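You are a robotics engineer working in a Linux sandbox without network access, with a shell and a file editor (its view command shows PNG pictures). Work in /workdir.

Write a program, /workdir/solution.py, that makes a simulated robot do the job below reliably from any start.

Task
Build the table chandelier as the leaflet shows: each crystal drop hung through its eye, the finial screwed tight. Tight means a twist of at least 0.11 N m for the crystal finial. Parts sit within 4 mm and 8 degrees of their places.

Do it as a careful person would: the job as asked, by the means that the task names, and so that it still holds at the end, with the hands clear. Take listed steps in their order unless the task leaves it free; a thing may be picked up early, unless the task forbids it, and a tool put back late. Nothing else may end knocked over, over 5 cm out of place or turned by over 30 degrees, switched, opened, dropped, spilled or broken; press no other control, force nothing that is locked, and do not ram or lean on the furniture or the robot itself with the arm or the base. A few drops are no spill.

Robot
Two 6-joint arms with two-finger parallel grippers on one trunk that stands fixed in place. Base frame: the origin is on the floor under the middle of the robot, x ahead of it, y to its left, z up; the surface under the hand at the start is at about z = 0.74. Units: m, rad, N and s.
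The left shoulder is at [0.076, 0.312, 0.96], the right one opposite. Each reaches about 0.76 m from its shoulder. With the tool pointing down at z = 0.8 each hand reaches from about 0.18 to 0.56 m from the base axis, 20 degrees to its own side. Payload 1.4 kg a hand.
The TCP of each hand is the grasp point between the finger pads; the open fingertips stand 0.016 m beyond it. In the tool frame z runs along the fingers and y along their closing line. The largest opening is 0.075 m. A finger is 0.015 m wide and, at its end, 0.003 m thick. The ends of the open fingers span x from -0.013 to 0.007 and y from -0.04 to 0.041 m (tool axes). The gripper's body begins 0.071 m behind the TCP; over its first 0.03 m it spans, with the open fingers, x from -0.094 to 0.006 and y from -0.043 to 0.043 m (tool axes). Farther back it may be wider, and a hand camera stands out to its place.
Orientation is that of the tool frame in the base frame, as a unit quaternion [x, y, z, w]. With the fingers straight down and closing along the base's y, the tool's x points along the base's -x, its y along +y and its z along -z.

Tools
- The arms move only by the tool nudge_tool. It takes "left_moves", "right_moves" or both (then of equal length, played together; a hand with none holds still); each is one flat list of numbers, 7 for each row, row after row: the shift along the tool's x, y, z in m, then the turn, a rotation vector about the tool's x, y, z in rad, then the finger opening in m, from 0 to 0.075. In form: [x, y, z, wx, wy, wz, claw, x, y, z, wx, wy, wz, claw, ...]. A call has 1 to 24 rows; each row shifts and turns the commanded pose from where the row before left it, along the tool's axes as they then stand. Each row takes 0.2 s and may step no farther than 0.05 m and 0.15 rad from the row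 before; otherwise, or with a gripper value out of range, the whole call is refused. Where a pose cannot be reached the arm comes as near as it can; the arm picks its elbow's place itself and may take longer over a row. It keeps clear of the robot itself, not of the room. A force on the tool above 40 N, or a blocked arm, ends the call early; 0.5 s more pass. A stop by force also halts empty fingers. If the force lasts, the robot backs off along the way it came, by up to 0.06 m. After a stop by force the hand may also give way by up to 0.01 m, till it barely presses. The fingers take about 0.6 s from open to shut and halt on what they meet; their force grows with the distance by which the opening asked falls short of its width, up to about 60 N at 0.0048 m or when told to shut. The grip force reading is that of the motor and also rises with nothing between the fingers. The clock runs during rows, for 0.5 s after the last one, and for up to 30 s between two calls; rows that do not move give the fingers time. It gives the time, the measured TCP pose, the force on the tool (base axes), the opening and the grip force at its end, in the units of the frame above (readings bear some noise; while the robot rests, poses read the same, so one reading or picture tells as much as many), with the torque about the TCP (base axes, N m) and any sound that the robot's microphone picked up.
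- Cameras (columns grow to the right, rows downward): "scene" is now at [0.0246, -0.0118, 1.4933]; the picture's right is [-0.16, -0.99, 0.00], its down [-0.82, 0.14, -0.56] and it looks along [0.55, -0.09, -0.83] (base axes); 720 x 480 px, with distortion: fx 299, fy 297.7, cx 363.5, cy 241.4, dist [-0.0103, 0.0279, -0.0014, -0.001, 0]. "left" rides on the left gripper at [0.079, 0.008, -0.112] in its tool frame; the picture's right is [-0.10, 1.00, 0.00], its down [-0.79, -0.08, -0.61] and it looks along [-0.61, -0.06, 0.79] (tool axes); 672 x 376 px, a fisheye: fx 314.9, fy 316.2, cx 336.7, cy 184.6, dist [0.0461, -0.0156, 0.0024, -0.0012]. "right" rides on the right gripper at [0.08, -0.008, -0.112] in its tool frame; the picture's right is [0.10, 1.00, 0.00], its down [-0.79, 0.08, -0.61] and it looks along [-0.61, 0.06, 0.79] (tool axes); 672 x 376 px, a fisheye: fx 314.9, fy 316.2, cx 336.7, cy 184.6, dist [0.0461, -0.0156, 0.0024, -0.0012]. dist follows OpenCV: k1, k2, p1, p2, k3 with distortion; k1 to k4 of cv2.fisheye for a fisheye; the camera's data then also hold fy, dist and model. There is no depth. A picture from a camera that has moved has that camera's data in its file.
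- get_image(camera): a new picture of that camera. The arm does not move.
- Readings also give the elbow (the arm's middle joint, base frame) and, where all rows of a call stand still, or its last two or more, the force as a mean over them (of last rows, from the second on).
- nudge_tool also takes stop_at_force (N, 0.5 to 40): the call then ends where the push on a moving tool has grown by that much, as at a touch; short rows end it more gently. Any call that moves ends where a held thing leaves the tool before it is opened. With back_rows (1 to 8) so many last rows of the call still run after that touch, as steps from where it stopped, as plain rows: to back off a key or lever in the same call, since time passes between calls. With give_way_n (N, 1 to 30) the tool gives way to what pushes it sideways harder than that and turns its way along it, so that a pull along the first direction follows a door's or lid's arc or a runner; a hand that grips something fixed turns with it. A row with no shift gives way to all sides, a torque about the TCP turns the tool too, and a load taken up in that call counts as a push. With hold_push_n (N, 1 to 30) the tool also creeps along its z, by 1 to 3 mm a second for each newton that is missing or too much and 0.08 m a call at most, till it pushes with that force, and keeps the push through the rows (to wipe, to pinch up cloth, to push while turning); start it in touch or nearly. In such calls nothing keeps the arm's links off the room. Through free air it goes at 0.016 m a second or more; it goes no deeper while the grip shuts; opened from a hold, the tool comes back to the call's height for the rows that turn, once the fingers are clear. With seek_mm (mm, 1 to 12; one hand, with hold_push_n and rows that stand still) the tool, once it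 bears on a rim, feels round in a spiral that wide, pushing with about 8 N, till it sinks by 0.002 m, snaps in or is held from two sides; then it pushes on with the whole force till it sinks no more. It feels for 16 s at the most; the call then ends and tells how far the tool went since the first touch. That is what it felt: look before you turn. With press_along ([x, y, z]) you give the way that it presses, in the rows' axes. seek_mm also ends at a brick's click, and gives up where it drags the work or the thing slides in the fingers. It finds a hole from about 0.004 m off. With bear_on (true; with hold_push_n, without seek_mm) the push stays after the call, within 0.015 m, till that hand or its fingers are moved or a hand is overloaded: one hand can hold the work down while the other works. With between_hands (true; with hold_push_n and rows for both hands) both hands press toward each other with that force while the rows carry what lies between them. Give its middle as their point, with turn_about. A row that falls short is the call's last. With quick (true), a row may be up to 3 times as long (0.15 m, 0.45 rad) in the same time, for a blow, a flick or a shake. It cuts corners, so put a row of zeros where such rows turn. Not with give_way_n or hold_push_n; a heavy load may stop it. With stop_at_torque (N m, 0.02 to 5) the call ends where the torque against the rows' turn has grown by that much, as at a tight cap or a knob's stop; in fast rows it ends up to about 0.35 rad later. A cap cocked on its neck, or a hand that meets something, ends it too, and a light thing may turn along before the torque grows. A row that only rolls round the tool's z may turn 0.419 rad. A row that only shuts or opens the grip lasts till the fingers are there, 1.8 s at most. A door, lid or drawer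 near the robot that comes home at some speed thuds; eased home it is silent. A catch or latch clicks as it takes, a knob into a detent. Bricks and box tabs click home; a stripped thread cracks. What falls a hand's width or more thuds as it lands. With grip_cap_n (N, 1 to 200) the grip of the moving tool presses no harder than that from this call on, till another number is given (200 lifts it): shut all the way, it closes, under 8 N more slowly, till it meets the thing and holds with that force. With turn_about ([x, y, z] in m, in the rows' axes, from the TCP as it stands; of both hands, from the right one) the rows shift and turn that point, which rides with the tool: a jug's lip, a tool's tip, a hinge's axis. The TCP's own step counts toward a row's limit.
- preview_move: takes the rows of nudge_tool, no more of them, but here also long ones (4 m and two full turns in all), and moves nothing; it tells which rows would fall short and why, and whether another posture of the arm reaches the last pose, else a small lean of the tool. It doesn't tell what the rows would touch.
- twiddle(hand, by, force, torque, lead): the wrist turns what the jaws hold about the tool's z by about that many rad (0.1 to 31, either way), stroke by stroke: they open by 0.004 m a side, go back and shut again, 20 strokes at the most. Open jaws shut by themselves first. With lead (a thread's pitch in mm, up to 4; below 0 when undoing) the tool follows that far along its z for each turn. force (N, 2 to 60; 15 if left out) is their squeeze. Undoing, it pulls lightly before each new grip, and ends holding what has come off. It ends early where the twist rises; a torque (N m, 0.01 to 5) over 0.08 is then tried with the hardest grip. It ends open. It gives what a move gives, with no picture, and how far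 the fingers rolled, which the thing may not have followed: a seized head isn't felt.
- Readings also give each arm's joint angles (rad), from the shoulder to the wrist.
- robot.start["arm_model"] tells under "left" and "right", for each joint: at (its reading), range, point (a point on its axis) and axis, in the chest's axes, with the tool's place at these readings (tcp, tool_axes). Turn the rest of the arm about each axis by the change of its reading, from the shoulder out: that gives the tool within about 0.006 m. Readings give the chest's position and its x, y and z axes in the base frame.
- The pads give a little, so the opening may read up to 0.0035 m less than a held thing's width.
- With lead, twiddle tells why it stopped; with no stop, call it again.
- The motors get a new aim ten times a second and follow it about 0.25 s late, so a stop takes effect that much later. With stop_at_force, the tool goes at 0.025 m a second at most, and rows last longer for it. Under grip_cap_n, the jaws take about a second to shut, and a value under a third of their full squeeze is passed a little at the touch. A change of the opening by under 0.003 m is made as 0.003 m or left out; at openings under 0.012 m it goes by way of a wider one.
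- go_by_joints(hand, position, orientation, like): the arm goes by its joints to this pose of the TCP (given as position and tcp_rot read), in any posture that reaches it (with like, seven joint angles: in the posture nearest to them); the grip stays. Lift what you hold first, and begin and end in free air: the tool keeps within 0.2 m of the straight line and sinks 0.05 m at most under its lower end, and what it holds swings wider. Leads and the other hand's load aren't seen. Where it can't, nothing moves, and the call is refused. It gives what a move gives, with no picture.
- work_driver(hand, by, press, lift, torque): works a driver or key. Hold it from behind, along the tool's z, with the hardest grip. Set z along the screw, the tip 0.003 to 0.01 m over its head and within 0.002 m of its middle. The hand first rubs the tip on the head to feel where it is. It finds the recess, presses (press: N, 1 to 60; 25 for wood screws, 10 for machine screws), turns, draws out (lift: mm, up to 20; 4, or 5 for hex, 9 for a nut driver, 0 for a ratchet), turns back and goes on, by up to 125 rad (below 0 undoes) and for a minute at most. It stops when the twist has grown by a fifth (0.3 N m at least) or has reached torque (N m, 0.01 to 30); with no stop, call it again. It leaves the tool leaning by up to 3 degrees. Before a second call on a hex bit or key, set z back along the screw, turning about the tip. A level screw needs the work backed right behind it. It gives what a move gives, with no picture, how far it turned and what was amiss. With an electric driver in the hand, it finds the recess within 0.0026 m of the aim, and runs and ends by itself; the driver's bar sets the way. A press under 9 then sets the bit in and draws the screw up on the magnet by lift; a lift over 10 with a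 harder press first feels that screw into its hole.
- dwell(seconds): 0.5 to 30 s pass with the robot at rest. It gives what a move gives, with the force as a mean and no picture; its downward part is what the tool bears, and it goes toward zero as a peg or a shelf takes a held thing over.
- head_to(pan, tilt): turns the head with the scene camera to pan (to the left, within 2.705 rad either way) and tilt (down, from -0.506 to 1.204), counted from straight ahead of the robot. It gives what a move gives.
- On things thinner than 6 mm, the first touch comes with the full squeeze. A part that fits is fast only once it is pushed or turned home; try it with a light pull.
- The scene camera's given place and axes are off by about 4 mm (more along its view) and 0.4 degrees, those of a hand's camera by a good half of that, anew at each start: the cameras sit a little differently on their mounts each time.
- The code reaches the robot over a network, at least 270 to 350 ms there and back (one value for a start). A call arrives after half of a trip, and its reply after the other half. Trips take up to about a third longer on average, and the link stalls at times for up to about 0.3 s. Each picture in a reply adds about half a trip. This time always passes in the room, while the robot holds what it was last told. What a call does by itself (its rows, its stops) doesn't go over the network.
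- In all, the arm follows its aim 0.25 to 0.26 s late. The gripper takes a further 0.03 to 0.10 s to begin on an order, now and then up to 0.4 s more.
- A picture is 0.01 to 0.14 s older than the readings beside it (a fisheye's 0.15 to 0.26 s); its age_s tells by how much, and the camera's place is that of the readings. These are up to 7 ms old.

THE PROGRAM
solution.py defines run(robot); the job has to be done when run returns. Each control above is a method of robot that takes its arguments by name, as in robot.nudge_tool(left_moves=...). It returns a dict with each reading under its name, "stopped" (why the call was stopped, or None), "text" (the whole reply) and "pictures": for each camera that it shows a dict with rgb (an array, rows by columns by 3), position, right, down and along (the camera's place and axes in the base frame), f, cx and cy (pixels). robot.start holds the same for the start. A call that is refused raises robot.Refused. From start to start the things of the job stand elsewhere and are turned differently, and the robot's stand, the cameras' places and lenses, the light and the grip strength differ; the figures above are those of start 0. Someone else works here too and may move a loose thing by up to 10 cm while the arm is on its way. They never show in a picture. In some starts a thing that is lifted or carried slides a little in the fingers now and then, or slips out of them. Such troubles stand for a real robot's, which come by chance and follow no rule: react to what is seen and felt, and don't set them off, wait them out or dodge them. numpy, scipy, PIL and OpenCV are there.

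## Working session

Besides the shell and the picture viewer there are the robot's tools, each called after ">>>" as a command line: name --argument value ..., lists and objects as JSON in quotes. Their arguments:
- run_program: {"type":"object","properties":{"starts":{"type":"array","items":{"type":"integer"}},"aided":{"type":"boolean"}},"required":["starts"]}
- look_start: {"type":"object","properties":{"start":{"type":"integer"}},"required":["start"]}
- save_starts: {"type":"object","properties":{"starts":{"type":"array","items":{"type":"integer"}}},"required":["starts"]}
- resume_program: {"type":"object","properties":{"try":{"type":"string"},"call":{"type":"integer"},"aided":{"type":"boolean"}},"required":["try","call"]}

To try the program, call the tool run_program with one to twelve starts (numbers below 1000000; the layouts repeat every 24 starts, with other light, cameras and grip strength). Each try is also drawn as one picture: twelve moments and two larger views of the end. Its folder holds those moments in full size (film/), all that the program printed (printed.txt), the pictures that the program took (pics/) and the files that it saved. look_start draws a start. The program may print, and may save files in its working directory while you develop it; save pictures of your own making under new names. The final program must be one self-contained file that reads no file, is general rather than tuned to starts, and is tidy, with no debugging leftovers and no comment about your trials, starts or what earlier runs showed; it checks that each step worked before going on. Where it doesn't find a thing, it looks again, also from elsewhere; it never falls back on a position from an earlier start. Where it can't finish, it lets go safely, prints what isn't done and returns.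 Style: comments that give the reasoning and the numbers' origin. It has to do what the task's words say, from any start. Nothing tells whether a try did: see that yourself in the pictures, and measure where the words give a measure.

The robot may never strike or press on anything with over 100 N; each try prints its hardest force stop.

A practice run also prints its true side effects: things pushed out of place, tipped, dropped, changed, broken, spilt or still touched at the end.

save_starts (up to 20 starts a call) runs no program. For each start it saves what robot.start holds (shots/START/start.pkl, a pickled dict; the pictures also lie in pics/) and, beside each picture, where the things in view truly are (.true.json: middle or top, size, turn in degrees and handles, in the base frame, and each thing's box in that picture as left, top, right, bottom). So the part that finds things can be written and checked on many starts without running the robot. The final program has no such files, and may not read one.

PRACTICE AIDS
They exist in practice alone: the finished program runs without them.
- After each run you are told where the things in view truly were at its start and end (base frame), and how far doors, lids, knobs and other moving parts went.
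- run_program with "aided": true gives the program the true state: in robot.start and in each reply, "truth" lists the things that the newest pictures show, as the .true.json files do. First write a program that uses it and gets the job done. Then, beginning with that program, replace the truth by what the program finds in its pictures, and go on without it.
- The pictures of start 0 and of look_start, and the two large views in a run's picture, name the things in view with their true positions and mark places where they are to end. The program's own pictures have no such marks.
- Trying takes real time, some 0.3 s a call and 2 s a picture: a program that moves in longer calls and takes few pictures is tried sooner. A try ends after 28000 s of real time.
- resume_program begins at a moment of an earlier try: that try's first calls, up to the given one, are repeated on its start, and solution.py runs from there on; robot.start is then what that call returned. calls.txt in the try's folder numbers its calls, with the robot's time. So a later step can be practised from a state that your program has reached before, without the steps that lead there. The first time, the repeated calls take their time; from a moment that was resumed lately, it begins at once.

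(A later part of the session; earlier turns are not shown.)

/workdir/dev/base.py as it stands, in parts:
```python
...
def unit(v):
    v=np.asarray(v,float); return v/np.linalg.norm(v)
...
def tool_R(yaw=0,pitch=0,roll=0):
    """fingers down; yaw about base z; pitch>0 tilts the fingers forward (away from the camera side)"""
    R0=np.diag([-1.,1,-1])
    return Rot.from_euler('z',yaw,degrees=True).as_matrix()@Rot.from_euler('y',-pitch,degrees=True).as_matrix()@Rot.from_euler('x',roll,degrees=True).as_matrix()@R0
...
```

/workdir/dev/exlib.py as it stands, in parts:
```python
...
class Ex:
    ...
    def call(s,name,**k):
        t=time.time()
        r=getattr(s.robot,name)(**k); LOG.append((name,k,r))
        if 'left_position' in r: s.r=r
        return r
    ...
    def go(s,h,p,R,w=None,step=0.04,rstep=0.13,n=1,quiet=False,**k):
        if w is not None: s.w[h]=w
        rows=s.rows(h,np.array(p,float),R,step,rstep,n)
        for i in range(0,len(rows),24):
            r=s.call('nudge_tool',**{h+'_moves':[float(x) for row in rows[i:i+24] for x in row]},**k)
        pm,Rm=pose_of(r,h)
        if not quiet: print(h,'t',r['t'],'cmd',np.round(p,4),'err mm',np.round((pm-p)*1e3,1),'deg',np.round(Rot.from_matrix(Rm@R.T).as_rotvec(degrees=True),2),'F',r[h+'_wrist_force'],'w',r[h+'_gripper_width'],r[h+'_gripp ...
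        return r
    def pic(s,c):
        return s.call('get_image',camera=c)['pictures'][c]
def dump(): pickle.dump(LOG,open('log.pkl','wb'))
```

```bash
cd /workdir; ls runs; cat runs/*start2/printed.txt | tail -150 | grep -v "^left_\|^right_\|^chest\|^head" | cut -c1-170 | head -125
```

```text
002_start1
004_start2
005_start19
005_start2
right 2.2 0.000 [ -4.4 -10.  -15.7  17.7   3.5   8.8] [ -4.4 -10.  -15.7  17.7   3.5   8.8] [-1.3, -0.5, 1.7] [-0.05, 0.05, -0.09]
right 3.2 0.000 [ -4.5  -8.6 -17.4  19.9   3.4   8.8] [ -4.5  -8.6 -17.4  19.9   3.4   8.8] [-1.6, -0.3, 1.0] [-0.02, 0.1, -0.05]
right 4.2 0.000 [ -4.2  -8.5 -17.1  19.5   3.5   9.1] [ -4.2  -8.5 -17.1  19.5   3.5   9.1] [0.0, 0.7, 2.1] [-0.02, 0.05, -0.06]
right 5.3 0.010 [ 4.2 -7.2 -1.4 14.7  2.4  9.6] [ -5.8 -17.2 -11.4   4.7  -7.6  -0.4] [-0.2, -0.8, 2.8] [0.01, 0.03, 0.04]
right 6.3 0.020 [13.7  3.   9.5 14.   8.9 10.1] [ -6.3 -17.  -10.5  -6.  -11.1  -9.9] [0.7, -1.7, 2.2] [0.0, 0.0, 0.04]
right 7.3 0.030 [25.2 14.9 13.2 19.3 18.7 18.3] [ -4.8 -15.1 -16.8 -10.7 -11.3 -11.7] [0.6, 0.0, 2.0] [0.01, -0.05, 0.08]
right 8.4 0.040 [34.6 23.4 27.1 29.9 29.1 28.8] [ -5.4 -16.6 -12.9 -10.1 -10.9 -11.2] [0.1, -0.9, 2.3] [0.04, -0.05, 0.04]
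right 9.4 0.050 [42.3 33.8 34.9 38.7 36.8 36.2] [ -7.7 -16.2 -15.1 -11.3 -13.2 -13.8] [-0.1, -1.2, 1.8] [0.03, -0.07, 0.07]
right 10.4 0.060 [54.7 43.6 44.  51.2 48.6 47.9] [ -5.3 -16.4 -16.   -8.8 -11.4 -12.1] [-0.3, 0.1, 1.8] [0.05, -0.03, 0.05]
right 11.5 0.070 [65.  56.1 54.7 63.6 56.9 58.5] [ -5.  -13.9 -15.3  -6.4 -13.1 -11.5] [-0.4, 0.0, 1.3] [0.02, -0.03, 0.04]
right 12.5 0.080 [77.1 65.3 64.3 73.3 71.8 72.3] [ -2.9 -14.7 -15.7  -6.7  -8.2  -7.7] [-0.9, -0.5, 1.3] [0.03, -0.05, 0.05]
right 13.5 0.070 [72.4 64.9 65.1 72.6 71.4 71.6] [ 2.4 -5.1 -4.9  2.6  1.4  1.6] [-0.1, 0.0, 1.4] [0.0, 0.01, -0.03]
right 14.6 0.060 [66.7 64.5 65.1 68.8 69.4 72. ] [ 6.7  4.5  5.1  8.8  9.4 12. ] [0.0, 0.8, -1.2] [-0.04, 0.06, 0.0]
right 15.6 0.050 [55.8 64.2 61.  65.6 60.6 61.5] [ 5.8 14.2 11.  15.6 10.6 11.5] [-1.5, 0.4, -1.9] [-0.03, 0.03, -0.06]
right 16.6 0.040 [45.2 65.  52.2 58.3 50.3 51.4] [ 5.2 25.  12.2 18.3 10.3 11.4] [0.2, 1.4, -2.2] [0.03, 0.06, -0.05]
right 17.7 0.030 [35.9 51.9 48.  42.4 43.6 41.8] [ 5.9 21.9 18.  12.4 13.6 11.8] [0.0, 0.7, -2.3] [-0.03, 0.05, -0.07]
right 18.7 0.020 [24.8 41.7 36.9 32.4 29.8 31.7] [ 4.8 21.7 16.9 12.4  9.8 11.7] [-0.2, 1.1, -1.8] [-0.07, 0.04, -0.07]
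right 19.8 0.010 [15.1 34.6 24.1 25.1 19.4 22.9] [ 5.1 24.6 14.1 15.1  9.4 12.9] [-0.3, 0.5, -3.0] [-0.06, 0.04, -0.06]
right 20.8 0.000 [ 4.3 23.  17.1 15.  10.2 13. ] [ 4.3 23.  17.1 15.  10.2 13. ] [0.2, 0.4, -1.8] [-0.03, 0.08, -0.08]
right 21.8 -0.010 [-7.2 10.   8.7  1.6  0.9  4.7] [ 2.8 20.  18.7 11.6 10.9 14.7] [-0.6, 0.9, -2.0] [-0.04, 0.05, -0.03]
right 22.9 -0.020 [-14.4   5.2  -7.1  -2.1 -10.1 -10.9] [ 5.6 25.2 12.9 17.9  9.9  9.1] [-0.5, 1.1, -2.0] [-0.05, 0.05, -0.05]
right 23.9 -0.030 [-25.9 -11.4  -8.6 -16.6 -20.8 -18.4] [ 4.1 18.6 21.4 13.4  9.2 11.6] [0.0, 0.5, -1.8] [-0.02, 0.08, -0.05]
right 24.9 -0.040 [-33.4 -19.8 -21.5 -26.2 -29.5 -26.3] [ 6.6 20.2 18.5 13.8 10.5 13.7] [-0.3, 0.4, -1.0] [-0.02, 0.1, -0.04]
right 26.2 -0.050 [-45.7 -26.2 -35.6 -33.8 -38.6 -38.4] [ 4.3 23.8 14.4 16.2 11.4 11.6] [0.2, 0.3, -1.8] [-0.02, 0.1, -0.05]
right 27.2 -0.060 [-53.7 -36.3 -46.6 -40.9 -48.4 -45.9] [ 6.3 23.7 13.4 19.1 11.6 14.1] [-0.7, 0.6, -1.5] [-0.02, 0.07, -0.04]
right 28.5 -0.070 [-66.3 -48.7 -53.8 -55.6 -62.1 -61. ] [ 3.7 21.3 16.2 14.4  7.9  9. ] [1.4, 0.4, -2.3] [-0.03, 0.1, -0.07]
right 29.5 -0.080 [-73.  -58.2 -59.5 -64.6 -66.4 -68.2] [ 7.  21.8 20.5 15.4 13.6 11.8] [-0.3, 0.1, -1.9] [-0.02, 0.09, -0.08]
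right 30.5 -0.078 [-73.8 -59.8 -62.2 -70.4 -67.  -68.6] [ 4.2 18.2 15.8  7.6 11.   9.4] [2.0, 1.1, -1.5] [-0.01, 0.08, -0.03]
right 31.6 -0.076 [-72.6 -61.7 -59.7 -73.7 -64.6 -68.1] [ 3.4 14.3 16.3  2.3 11.4  7.9] [0.7, 0.9, -1.5] [-0.01, 0.08, -0.03]
right 32.6 -0.074 [-72.3 -61.7 -60.1 -73.3 -64.4 -67.9] [ 1.7 12.3 13.9  0.7  9.6  6.1] [-1.6, 0.1, -2.3] [0.02, 0.02, -0.03]
right 33.6 -0.072 [-72.  -61.6 -60.5 -72.9 -64.3 -67.7] [-0.  10.4 11.5 -0.9  7.7  4.3] [1.6, 0.3, -0.5] [-0.03, 0.04, -0.07]
right 34.7 -0.070 [-71.5 -60.8 -61.7 -72.4 -68.4 -68. ] [-1.5  9.2  8.3 -2.4  1.6  2. ] [1.4, 0.1, -0.4] [0.0, 0.02, -0.06]
right 35.7 -0.068 [-69.3 -61.5 -61.8 -71.7 -65.8 -68.6] [-1.3  6.5  6.2 -3.7  2.2 -0.6] [0.2, -0.2, -1.2] [0.02, -0.01, 0.01]
right 36.8 -0.066 [-68.4 -61.4 -61.9 -71.7 -65.4 -67.9] [-2.4  4.6  4.1 -5.7  0.6 -1.9] [0.9, -1.6, -0.8] [-0.02, -0.01, 0.01]
right 37.8 -0.064 [-68.1 -61.8 -61.  -72.2 -65.2 -67.6] [-4.1  2.2  3.  -8.2 -1.2 -3.6] [1.4, -0.7, 0.5] [-0.01, -0.05, 0.04]
right 38.8 -0.062 [-67.8 -60.5 -62.9 -69.8 -65.1 -67.4] [-5.8  1.5 -0.9 -7.8 -3.1 -5.4] [2.0, -0.4, -0.7] [-0.06, -0.02, 0.02]
right 39.9 -0.040 [-42.1 -55.9 -55.7 -55.6 -49.4 -52.3] [ -2.1 -15.9 -15.7 -15.6  -9.4 -12.3] [-0.2, -0.5, 1.2] [0.0, -0.04, 0.08]
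right 40.9 -0.020 [-23.9 -35.7 -29.6 -34.9 -32.2 -32.5] [ -3.9 -15.7  -9.6 -14.9 -12.2 -12.5] [-0.1, -0.5, 0.6] [0.01, -0.08, 0.04]
right 41.9 0.000 [ -2.4 -15.7 -12.2 -14.9 -10.5 -11.3] [ -2.4 -15.7 -12.2 -14.9 -10.5 -11.3] [-0.5, -0.5, 1.5] [0.01, -0.06, 0.06]
right 43.0 0.002 [ -1.6 -10.2 -10.1  -6.   -3.5  -3.5] [ -3.6 -12.2 -12.1  -8.   -5.5  -5.5] [-1.3, -0.9, 2.2] [0.02, -0.04, 0.05]
right 44.0 0.004 [-1.5 -9.8 -9.  -5.6 -3.5 -3.4] [ -5.5 -13.8 -13.   -9.6  -7.5  -7.4] [1.2, -0.6, 1.4] [0.05, -0.04, 0.06]
right 45.0 0.006 [ -0.3 -11.4  -2.3  -6.7  -1.3  -2.7] [ -6.3 -17.4  -8.3 -12.7  -7.3  -8.7] [-0.4, -0.1, 2.1] [0.01, -0.04, 0.07]
right 46.0 0.008 [ -0.  -11.    2.9  -4.1  -1.6  -2.2] [ -8.  -19.   -5.1 -12.1  -9.6 -10.2] [-1.1, -1.4, 0.7] [0.02, -0.02, 0.03]
right 47.1 0.009 [ 3.4 -7.7  1.9 -2.4  1.  -1.3] [ -5.6 -16.7  -7.1 -11.4  -8.  -10.3] [0.1, -0.2, 2.5] [0.05, 0.0, 0.0]
right 48.3 0.010 [ 3.9 -5.3  1.9 -0.5  1.4  1.3] [ -6.1 -15.3  -8.1 -10.5  -8.6  -8.7] [-0.9, -0.9, 0.9] [0.0, -0.03, 0.07]
right 49.3 0.011 [ 6.  -5.6  3.4 -1.8  2.1  3.3] [ -5.  -16.6  -7.6 -12.8  -8.9  -7.7] [-1.0, -0.6, 0.4] [0.02, -0.05, 0.07]
right 50.4 0.012 [ 6.1 -5.9  4.5 -2.6  2.2  3.3] [ -5.9 -17.9  -7.5 -14.6  -9.8  -8.7] [-1.2, -0.8, 1.9] [-0.03, -0.04, 0.05]
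right 51.4 0.012 [ 6.1 -6.2  5.3 -3.1  2.2  3.4] [ -5.9 -18.2  -6.7 -15.1  -9.8  -8.6] [-0.3, 0.2, 1.8] [-0.01, 0.0, 0.09]
right 52.5 0.012 [ 6.1 -4.8  3.7 -0.9  2.1  3.4] [ -5.9 -16.8  -8.3 -12.9  -9.9  -8.6] [-0.1, -0.1, 2.2] [0.0, -0.03, 0.07]
right rand [ 21. -41. -95. -96.  61.  79.] [ -4.9  17.8  12.4  19.7 -14.2 -15.8] [ 0.8 -0.4 -1.  -4.5  6.4  5.1]
right rand [  -1.   74.   88.  164.   15. -166.] [  0.7  -9.7 -11.3 -13.7  -7.4  13.6] [ 2.  -1.6  2.8  0.9  2.4  1.7]
right rand [  49. -129.   48. -138.   17.   94.] [ -4.9  13.7 -13.9  17.6 -13.8 -18.3] [ 0.1  1.7 -0.9 -4.7  2.1  7.7]
right rand [-107.   64. -126.  -28.  -25.   39.] [  3.2 -17.9  22.2   6.    9.  -12. ] [ 0.2  1.7 -1.9  0.5 -3.2  3.3]
right rand [ 60.  10. 172. 165.  -6.  13.] [ -0.4 -10.4  -9.1 -14.8   5.4  -7.5] [ 1.3 -1.3  1.8  3.5  0.2  3.3]
right rand [  15.   11. -163.  -37.  -37.  -61.] [-5.1 -9.5 19.1  9.7 12.6 13.4] [ 0.2  0.8 -1.7  0.5 -0.3 -2. ]
right rand [-35. 110. 141. -82.  -3. -11.] [  5.4 -14.1  -5.8  15.9   0.7   6.7] [-0.9  3.  -1.  -9.9  0.1 -0.9]
right rand [  16.  -96. -103.   91.  -70.   54.] [ -6.   18.    8.  -18.5  12.2 -15.3] [ 0.3 -0.9  0.6 12.  -4.   4.8]
right rand [ -96.   81.   71. -112.  118.  -98.] [  3.5 -10.7 -15.1  24.7 -18.8  17. ] [  0.7   0.3   1.  -13.8   9.5  -3.2]
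right rand [  47. -126.  -52.   87. -110.  -18.] [ -1.4  14.4  17.8 -22.6  17.8  10.3] [-0.1  0.2 -1.1 11.2 -6.2 -1. ]
right rand [ 15.  -5. -90. -21.  -4. 114.] [ -3.3   5.5  16.1  12.7   0.1 -20.4] [-0.3 -0.4  0.4 -2.6 -1.7 10.4]
right rand [ -38.  143.   39. -108.   66.   71.] [  2.6 -16.1  -8.8  18.  -18.1 -16.5] [ 0.7  2.7 -3.2 -5.   7.2  3.4]
t: 93.2
left 94.2 0.000 [ 3.6 -8.6 -6.4 11.1 13.  -6.1] [ 3.6 -8.6 -6.4 11.1 13.  -6.1] [1.4, 0.2, 2.2] [0.06, 0.08, 0.01]
left 95.3 0.000 [ 3.6 -8.5 -6.1 10.7 13.  -6.1] [ 3.6 -8.5 -6.1 10.7 13.  -6.1] [1.2, 0.2, 2.3] [0.06, 0.06, 0.0]
left 96.3 0.000 [ 2.4 -8.2 -6.2 11.3  9.6 -8. ] [ 2.4 -8.2 -6.2 11.3  9.6 -8. ] [1.1, 0.6, 3.7] [0.04, 0.06, -0.02]
left 97.3 0.010 [ 6.8 -6.9 -3.5 14.8 12.3 -1.5] [ -3.2 -16.9 -13.5   4.8   2.3 -11.5] [0.3, 0.2, 1.5] [0.05, 0.06, 0.02]
left 98.4 0.020 [15.3  4.5  5.6 14.3 15.7  9.9] [ -4.7 -15.5 -14.4  -5.7  -4.3 -10.1] [-0.7, 0.4, 0.2] [0.05, -0.02, -0.08]
left 99.4 0.030 [23.4 16.  15.1 15.8 20.6 19.7] [ -6.6 -14.  -14.9 -14.2  -9.4 -10.3] [0.7, 0.1, 0.9] [0.01, -0.07, -0.04]
left 100.6 0.040 [35.3 21.4 31.  21.1 33.4 27.6] [ -4.7 -18.6  -9.  -18.9  -6.6 -12.4] [-0.4, 0.4, 1.7] [0.04, -0.1, -0.05]
left 101.6 0.050 [43.3 34.3 34.8 35.8 39.6 38.4] [ -6.7 -15.7 -15.2 -14.2 -10.4 -11.6] [-0.1, 1.0, 1.6] [-0.01, -0.09, -0.03]
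left 102.6 0.060 [55.3 43.8 47.8 41.7 51.9 47.2] [ -4.7 -16.2 -12.2 -18.3  -8.1 -12.8] [-0.6, 1.1, 0.8] [0.0, -0.06, -0.04]
left 103.7 0.070 [67.4 53.1 56.1 53.9 65.1 60.1] [ -2.6 -16.9 -13.9 -16.1  -4.9  -9.9] [0.2, 0.4, -0.1] [0.01, -0.08, -0.07]
left 104.7 0.080 [77.2 62.3 67.4 65.5 78.4 70.9] [ -2.8 -17.7 -12.6 -14.5  -1.6  -9.1] [-0.8, 0.9, 1.9] [0.02, -0.08, -0.03]
left 105.7 0.070 [71.4 62.2 68.8 64.9 74.2 70.6] [ 1.4 -7.8 -1.2 -5.1  4.2  0.6] [-0.5, 0.1, 0.7] [0.02, -0.04, 0.02]
left 106.8 0.060 [67.  62.  68.8 63.7 68.7 66. ] [7.  2.  8.8 3.7 8.7 6. ] [-1.6, -1.5, 0.0] [-0.03, 0.03, 0.07]
left 107.9 0.050 [54.7 62.4 64.4 65.8 61.5 58.5] [ 4.7 12.4 14.4 15.8 11.5  8.5] [-0.7, -1.3, -1.1] [-0.03, 0.04, 0.11]
left 108.9 0.040 [44.6 62.4 56.  61.  51.1 53.2] [ 4.6 22.4 16.  21.  11.1 13.2] [-0.5, -0.9, -2.3] [0.0, 0.09, 0.06]
left 110.0 0.030 [34.1 51.5 44.8 53.2 39.2 37.3] [ 4.1 21.5 14.8 23.2  9.2  7.3] [0.2, -0.8, -2.5] [-0.01, 0.08, 0.05]
left 111.0 0.020 [25.5 38.4 40.9 36.8 32.1 30.8] [ 5.5 18.4 20.9 16.8 12.1 10.8] [0.9, -1.0, -1.7] [-0.05, 0.08, 0.05]
left 112.0 0.010 [16.6 32.2 27.6 27.9 23.4 24.4] [ 6.6 22.2 17.6 17.9 13.4 14.4] [0.5, -0.6, -2.7] [-0.01, 0.09, 0.04]
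left 113.2 0.000 [ 1.  19.8 16.  17.6  5.7  9.3] [ 1.  19.8 16.  17.6  5.7  9.3] [0.6, -0.9, -2.8] [-0.02, 0.09, 0.06]
left 114.3 -0.010 [-1.   9.9  4.7 12.3  5.4  2. ] [ 9.  19.9 14.7 22.3 15.4 12. ] [0.1, -1.0, -2.7] [-0.01, 0.07, 0.04]
left 115.5 -0.020 [-16.6   4.6  -6.3   1.  -15.2  -9.7] [ 3.4 24.6 13.7 21.   4.8 10.3] [0.5, -0.4, -3.2] [0.0, 0.07, 0.03]
left 116.6 -0.030 [-24.1  -7.3 -15.5  -6.1 -20.9 -19.6] [ 5.9 22.7 14.5 23.9  9.1 10.4] [0.0, -1.3, -1.8] [-0.02, 0.12, 0.06]
left 117.6 -0.040 [-31.4 -16.2 -26.1 -17.  -21.9 -26.7] [ 8.6 23.8 13.9 23.  18.1 13.3] [-0.4, -0.5, -1.6] [-0.04, 0.16, 0.08]
left 118.7 -0.050 [-44.2 -29.4 -31.2 -28.1 -40.5 -39.8] [ 5.8 20.6 18.8 21.9  9.5 10.2] [1.0, -1.0, -2.5] [-0.03, 0.12, 0.04]
left 119.7 -0.060 [-54.4 -37.8 -46.1 -33.5 -49.1 -52.6] [ 5.6 22.2 13.9 26.5 10.9  7.4] [-0.5, -1.1, -2.3] [-0.09, 0.1, 0.03]
left 120.8 -0.070 [-64.5 -52.5 -54.2 -50.8 -57.6 -56.6] [ 5.5 17.5 15.8 19.2 12.4 13.4] [-0.4, 0.1, -1.5] [-0.04, 0.13, 0.08]
left 121.8 -0.080 [-74.4 -56.  -67.6 -53.3 -67.4 -67.1] [ 5.6 24.  12.4 26.7 12.6 12.9] [0.4, 0.3, -2.5] [-0.05, 0.11, 0.05]
left 122.9 -0.078 [-74.9 -59.9 -65.7 -62.9 -70.8 -68.5] [ 3.1 18.1 12.3 15.1  7.2  9.5] [1.6, -0.1, -0.9] [-0.06, 0.1, 0.04]
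left 124.0 -0.076 [-75.2 -59.5 -66.  -65.7 -71.7 -67.9] [ 0.8 16.5 10.  10.3  4.3  8.1] [0.4, 0.2, -1.2] [-0.03, 0.05, 0.05]
left 125.0 -0.074 [-72.4 -60.5 -64.  -67.2 -69.3 -66.4] [ 1.6 13.5 10.   6.8  4.7  7.6] [0.2, -0.3, -1.5] [-0.01, 0.04, 0.05]
left 126.0 -0.072 [-72.  -60.2 -64.9 -66.4 -69.9 -68. ] [-0.  11.8  7.1  5.6  2.1  4. ] [1.8, 0.7, -0.1] [-0.03, 0.06, 0.0]
left 127.1 -0.070 [-70.3 -60.5 -64.9 -66.5 -68.4 -67. ] [-0.3  9.5  5.1  3.5  1.6  3. ] [1.3, 0.6, -0.3] [0.03, 0.03, 0.05]
left 128.1 -0.068 [-70.  -60.5 -64.6 -66.5 -69.1 -68.7] [-2.   7.5  3.4  1.5 -1.1 -0.7] [0.7, 1.3, -0.3] [-0.03, 0.03, 0.01]
left 129.2 -0.066 [-70.6 -60.2 -65.  -66.3 -70.4 -66.3] [-4.6  5.8  1.  -0.3 -4.4 -0.3] [1.0, 1.2, 0.4] [0.03, 0.01, 0.01]
left 130.2 -0.064 [-70.1 -59.2 -66.6 -63.6 -70.6 -68.5] [-6.1  4.8 -2.6  0.4 -6.6 -4.5] [0.7, 0.4, -0.3] [0.03, -0.02, 0.0]
left 131.2 -0.062 [-66.7 -60.5 -64.4 -67.2 -66.3 -66.9] [-4.7  1.5 -2.4 -5.2 -4.3 -4.9] [-0.2, 0.2, 0.1] [-0.02, -0.05, -0.02]
left 132.2 -0.040 [-45.8 -56.4 -57.4 -56.5 -52.7 -54.6] [ -5.8 -16.4 -17.4 -16.5 -12.7 -14.6] [-0.2, 1.1, 1.0] [0.04, -0.11, -0.02]
left 133.4 -0.020 [-25.4 -36.2 -26.3 -41.1 -30.4 -26.1] [ -5.4 -16.2  -6.3 -21.1 -10.4  -6.1] [0.4, 0.7, 2.1] [0.0, -0.06, -0.05]
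left 134.4 0.000 [ -8.  -17.2 -10.5 -17.2 -17.4 -14.1] [ -8.  -17.2 -10.5 -17.2 -17.4 -14.1] [-1.3, 1.3, 0.8] [0.02, -0.09, -0.08]
left 135.4 0.002 [ -5.5 -16.4  -7.4 -15.7  -8.9  -7.3] [ -7.5 -18.4  -9.4 -17.7 -10.9  -9.3] [0.3, 0.2, 1.5] [0.02, -0.05, -0.07]
left 136.5 0.004 [ -3.  -15.5  -4.2 -12.1  -2.9  -2.1] [ -7.  -19.5  -8.2 -16.1  -6.9  -6.1] [-0.5, 0.4, 1.1] [0.01, -0.13, -0.05]
left 137.5 0.006 [  1.  -14.3   3.1 -11.9   0.1  -0.5] [ -5.  -20.3  -2.9 -17.9  -5.9  -6.5] [-2.1, 1.5, 1.8] [0.02, -0.09, -0.07]
left 138.6 0.008 [ 1.1 -6.8  0.  -6.9  0.  -1.6] [ -6.9 -14.8  -8.  -14.9  -8.   -9.6] [-1.0, 0.3, 0.7] [0.01, -0.08, -0.05]
left 139.6 0.009 [ 1.4 -7.2  0.8 -7.4  0.2 -1.4] [ -7.6 -16.2  -8.2 -16.4  -8.8 -10.4] [0.2, 0.1, 1.3] [0.04, -0.11, -0.03]
left 140.7 0.010 [ 4.7 -6.2 -0.4 -3.6  3.4  4.5] [ -5.3 -16.2 -10.4 -13.6  -6.6  -5.5] [-0.2, 1.0, 0.4] [0.01, -0.09, -0.04]
left 141.7 0.011 [ 4.7 -6.4  0.7 -4.4  3.4  4.5] [ -6.3 -17.4 -10.3 -15.4  -7.6  -6.5] [-0.6, 0.6, 2.0] [0.04, -0.1, -0.09]
left 142.7 0.012 [ 5.4 -3.5  0.8 -2.9  4.7  4. ] [ -6.6 -15.5 -11.2 -14.9  -7.3  -8. ] [0.1, 0.7, 1.6] [0.02, -0.08, -0.03]
left 143.8 0.012 [ 5.6 -3.4  1.5 -3.8  4.9  4.2] [ -6.4 -15.4 -10.5 -15.8  -7.1  -7.8] [-1.4, -0.2, 2.0] [0.01, -0.06, -0.01]
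left 144.8 0.012 [ 5.9 -3.8  2.3 -4.3  5.1  4.3] [ -6.1 -15.8  -9.7 -16.3  -6.9  -7.7] [-1.1, 0.3, 1.0] [0.02, -0.12, 0.0]
left rand [-18.  95.  -2. -11.  19.  95.] [  6.6 -11.    2.8   8.3  -9.2 -24.4] [-0.7  0.6 -0.8  1.   1.3 13.9]
left rand [ 95. -88.  49.   6.  -9. -17.] [ -4.1  16.3 -11.3  -8.8   6.9  11.6] [ 0.2  0.9 -1.8  3.  -0.4 -2.1]
left rand [-103.   39.    2.   96.  -90.  -23.] [  2.1 -16.9  -5.5 -27.6  21.6  12.7] [ -1.8   1.8  -1.    6.2 -13.8  -4.4]
left rand [ 100.   64. -134.   14.  152.   33.] [ -2.4 -15.5   7.4  -1.8 -19.6 -12.4] [ 0.8  0.7  1.7 -1.6 14.2  1.5]
left rand [-153.   16.  168.   -6.  -81. -133.] [  3.2 -12.3  -7.8   5.3  18.6  23.1] [ -1.   -0.5   0.5   1.5 -10.7 -12.6]
left rand [ 127.    2. -117.  -62.  -26.  117.] [-0.3 -5.1 12.6 19.2 10.3 -8.9] [-0.1 -0.6 -0.4 -3.1  0.3  2.6]
left rand [-152.  -33.   57. -121.   45. -174.] [  5.8  25.5 -22.2  33.9  -4.4  24.9] [ -1.   -3.9   2.8  -9.7   5.4 -13.1]
left rand [138. -69.  85. -26.  29. -15.] [ -3.6  20.5 -11.3   8.  -13.    2.6] [ 0.  -1.1  1.3  0.7  4.7  0. ]
left rand [ -79.  -37.   19.   91. -103.   32.] [  3.6  20.5 -11.  -19.2  12.1 -16. ] [-0.6 -2.2  2.4  0.1 -3.7  7.3]
left rand [ 105.  -61. -157.  -36.   53.   79.] [ -3.6  16.4  14.1  12.5 -12.  -14.3] [ 0.7 -0.5 -1.7  1.5  8.8  3.2]
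left rand [-12.  51.  19.  12.  58.  29.] [  6.9 -11.7 -15.8  -8.9 -10.7 -10.1] [-1.5  1.4 -1.3  2.3  1.9 -0.3]
left rand [ 23. -27.  69.  45.  17. -86.] [ -5.5  23.7 -14.4 -14.8  -5.7  13.8] [ 0.4 -0.8 -1.7  3.  -0.2 -6. ]
```

```bash
cd /workdir; cat > dev/e3.py <<'E'
def run(robot):
    import sys
    sys.stdout=open('out.txt','w')
    e=Ex(robot)
    SH={'left':np.array([0.06,0.3,0]),'right':np.array([0.06,-0.3,0])}
    def az(h,p): d=np.array(p)-SH[h]; return np.degrees(np.arctan2(d[1],d[0]))
    def look(h,target,dist,pitch,dyaw=0,up=0):
        R=tool_R(az(h,target)+dyaw,pitch)
        al=R@unit([-0.61+up,0,0.79]); cam=np.array(target)-dist*al
        p=cam-R@np.array([0.079,0,-0.112])
        e.go(h,p,R); e.call('dwell',seconds=0.6); e.pic(h)
    try:
        e.go('right',[0.22,-0.55,1.0],tool_R(-45,0))
        e.go('left',[0.22,0.53,1.0],tool_R(45,0))
        e.call('head_to',pan=-0.1,tilt=0.95)
        r=e.call('get_image',camera='scene')
        T={}
        for t in r['truth']: T.setdefault(t['name'],[]).append(t['centre'])
        T={k:np.mean(v,0) for k,v in T.items()}
        ls,ss,foot,rack=T['large star'],T['small star'],T['chandelier foot'],T['pink crystal drop']
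        ex=unit(ls-ss); ey=np.array([-ex[1],ex[0],0])
        look('right',ss-0.14*ey+0.03*ex,0.33,0,up=0.3)
        look('right',ss-0.1*ey+0.03*ex,0.24,5,up=0.3)
        look('right',ls,0.25,10,up=0.2)
        look('right',ss,0.22,0,up=0.2)
        e.go('right',[0.35,-0.25,0.98],tool_R(10,10))
        look('right',foot+[0,0,0.03],0.28,20,up=0.2)
        look('right',foot+[0,0,0.02],0.24,40,up=0.1)
        e.go('right',[0.35,-0.25,0.98],tool_R(10,10))
        e.go('right',[0.25,-0.45,1.0],tool_R(-30,0))
        look('left',rack,0.32,10,up=0.3)
        look('left',rack,0.26,25,up=0.3,dyaw=15)
        look('left',rack,0.26,20,up=0.3,dyaw=-20)
        e.call('get_image',camera='scene')
    finally: dump(); sys.stdout.flush(); sys.stdout=sys.__stdout__
E
cat dev/base.py dev/exlib.py dev/e3.py > solution.py
```

```text
(no output)
```

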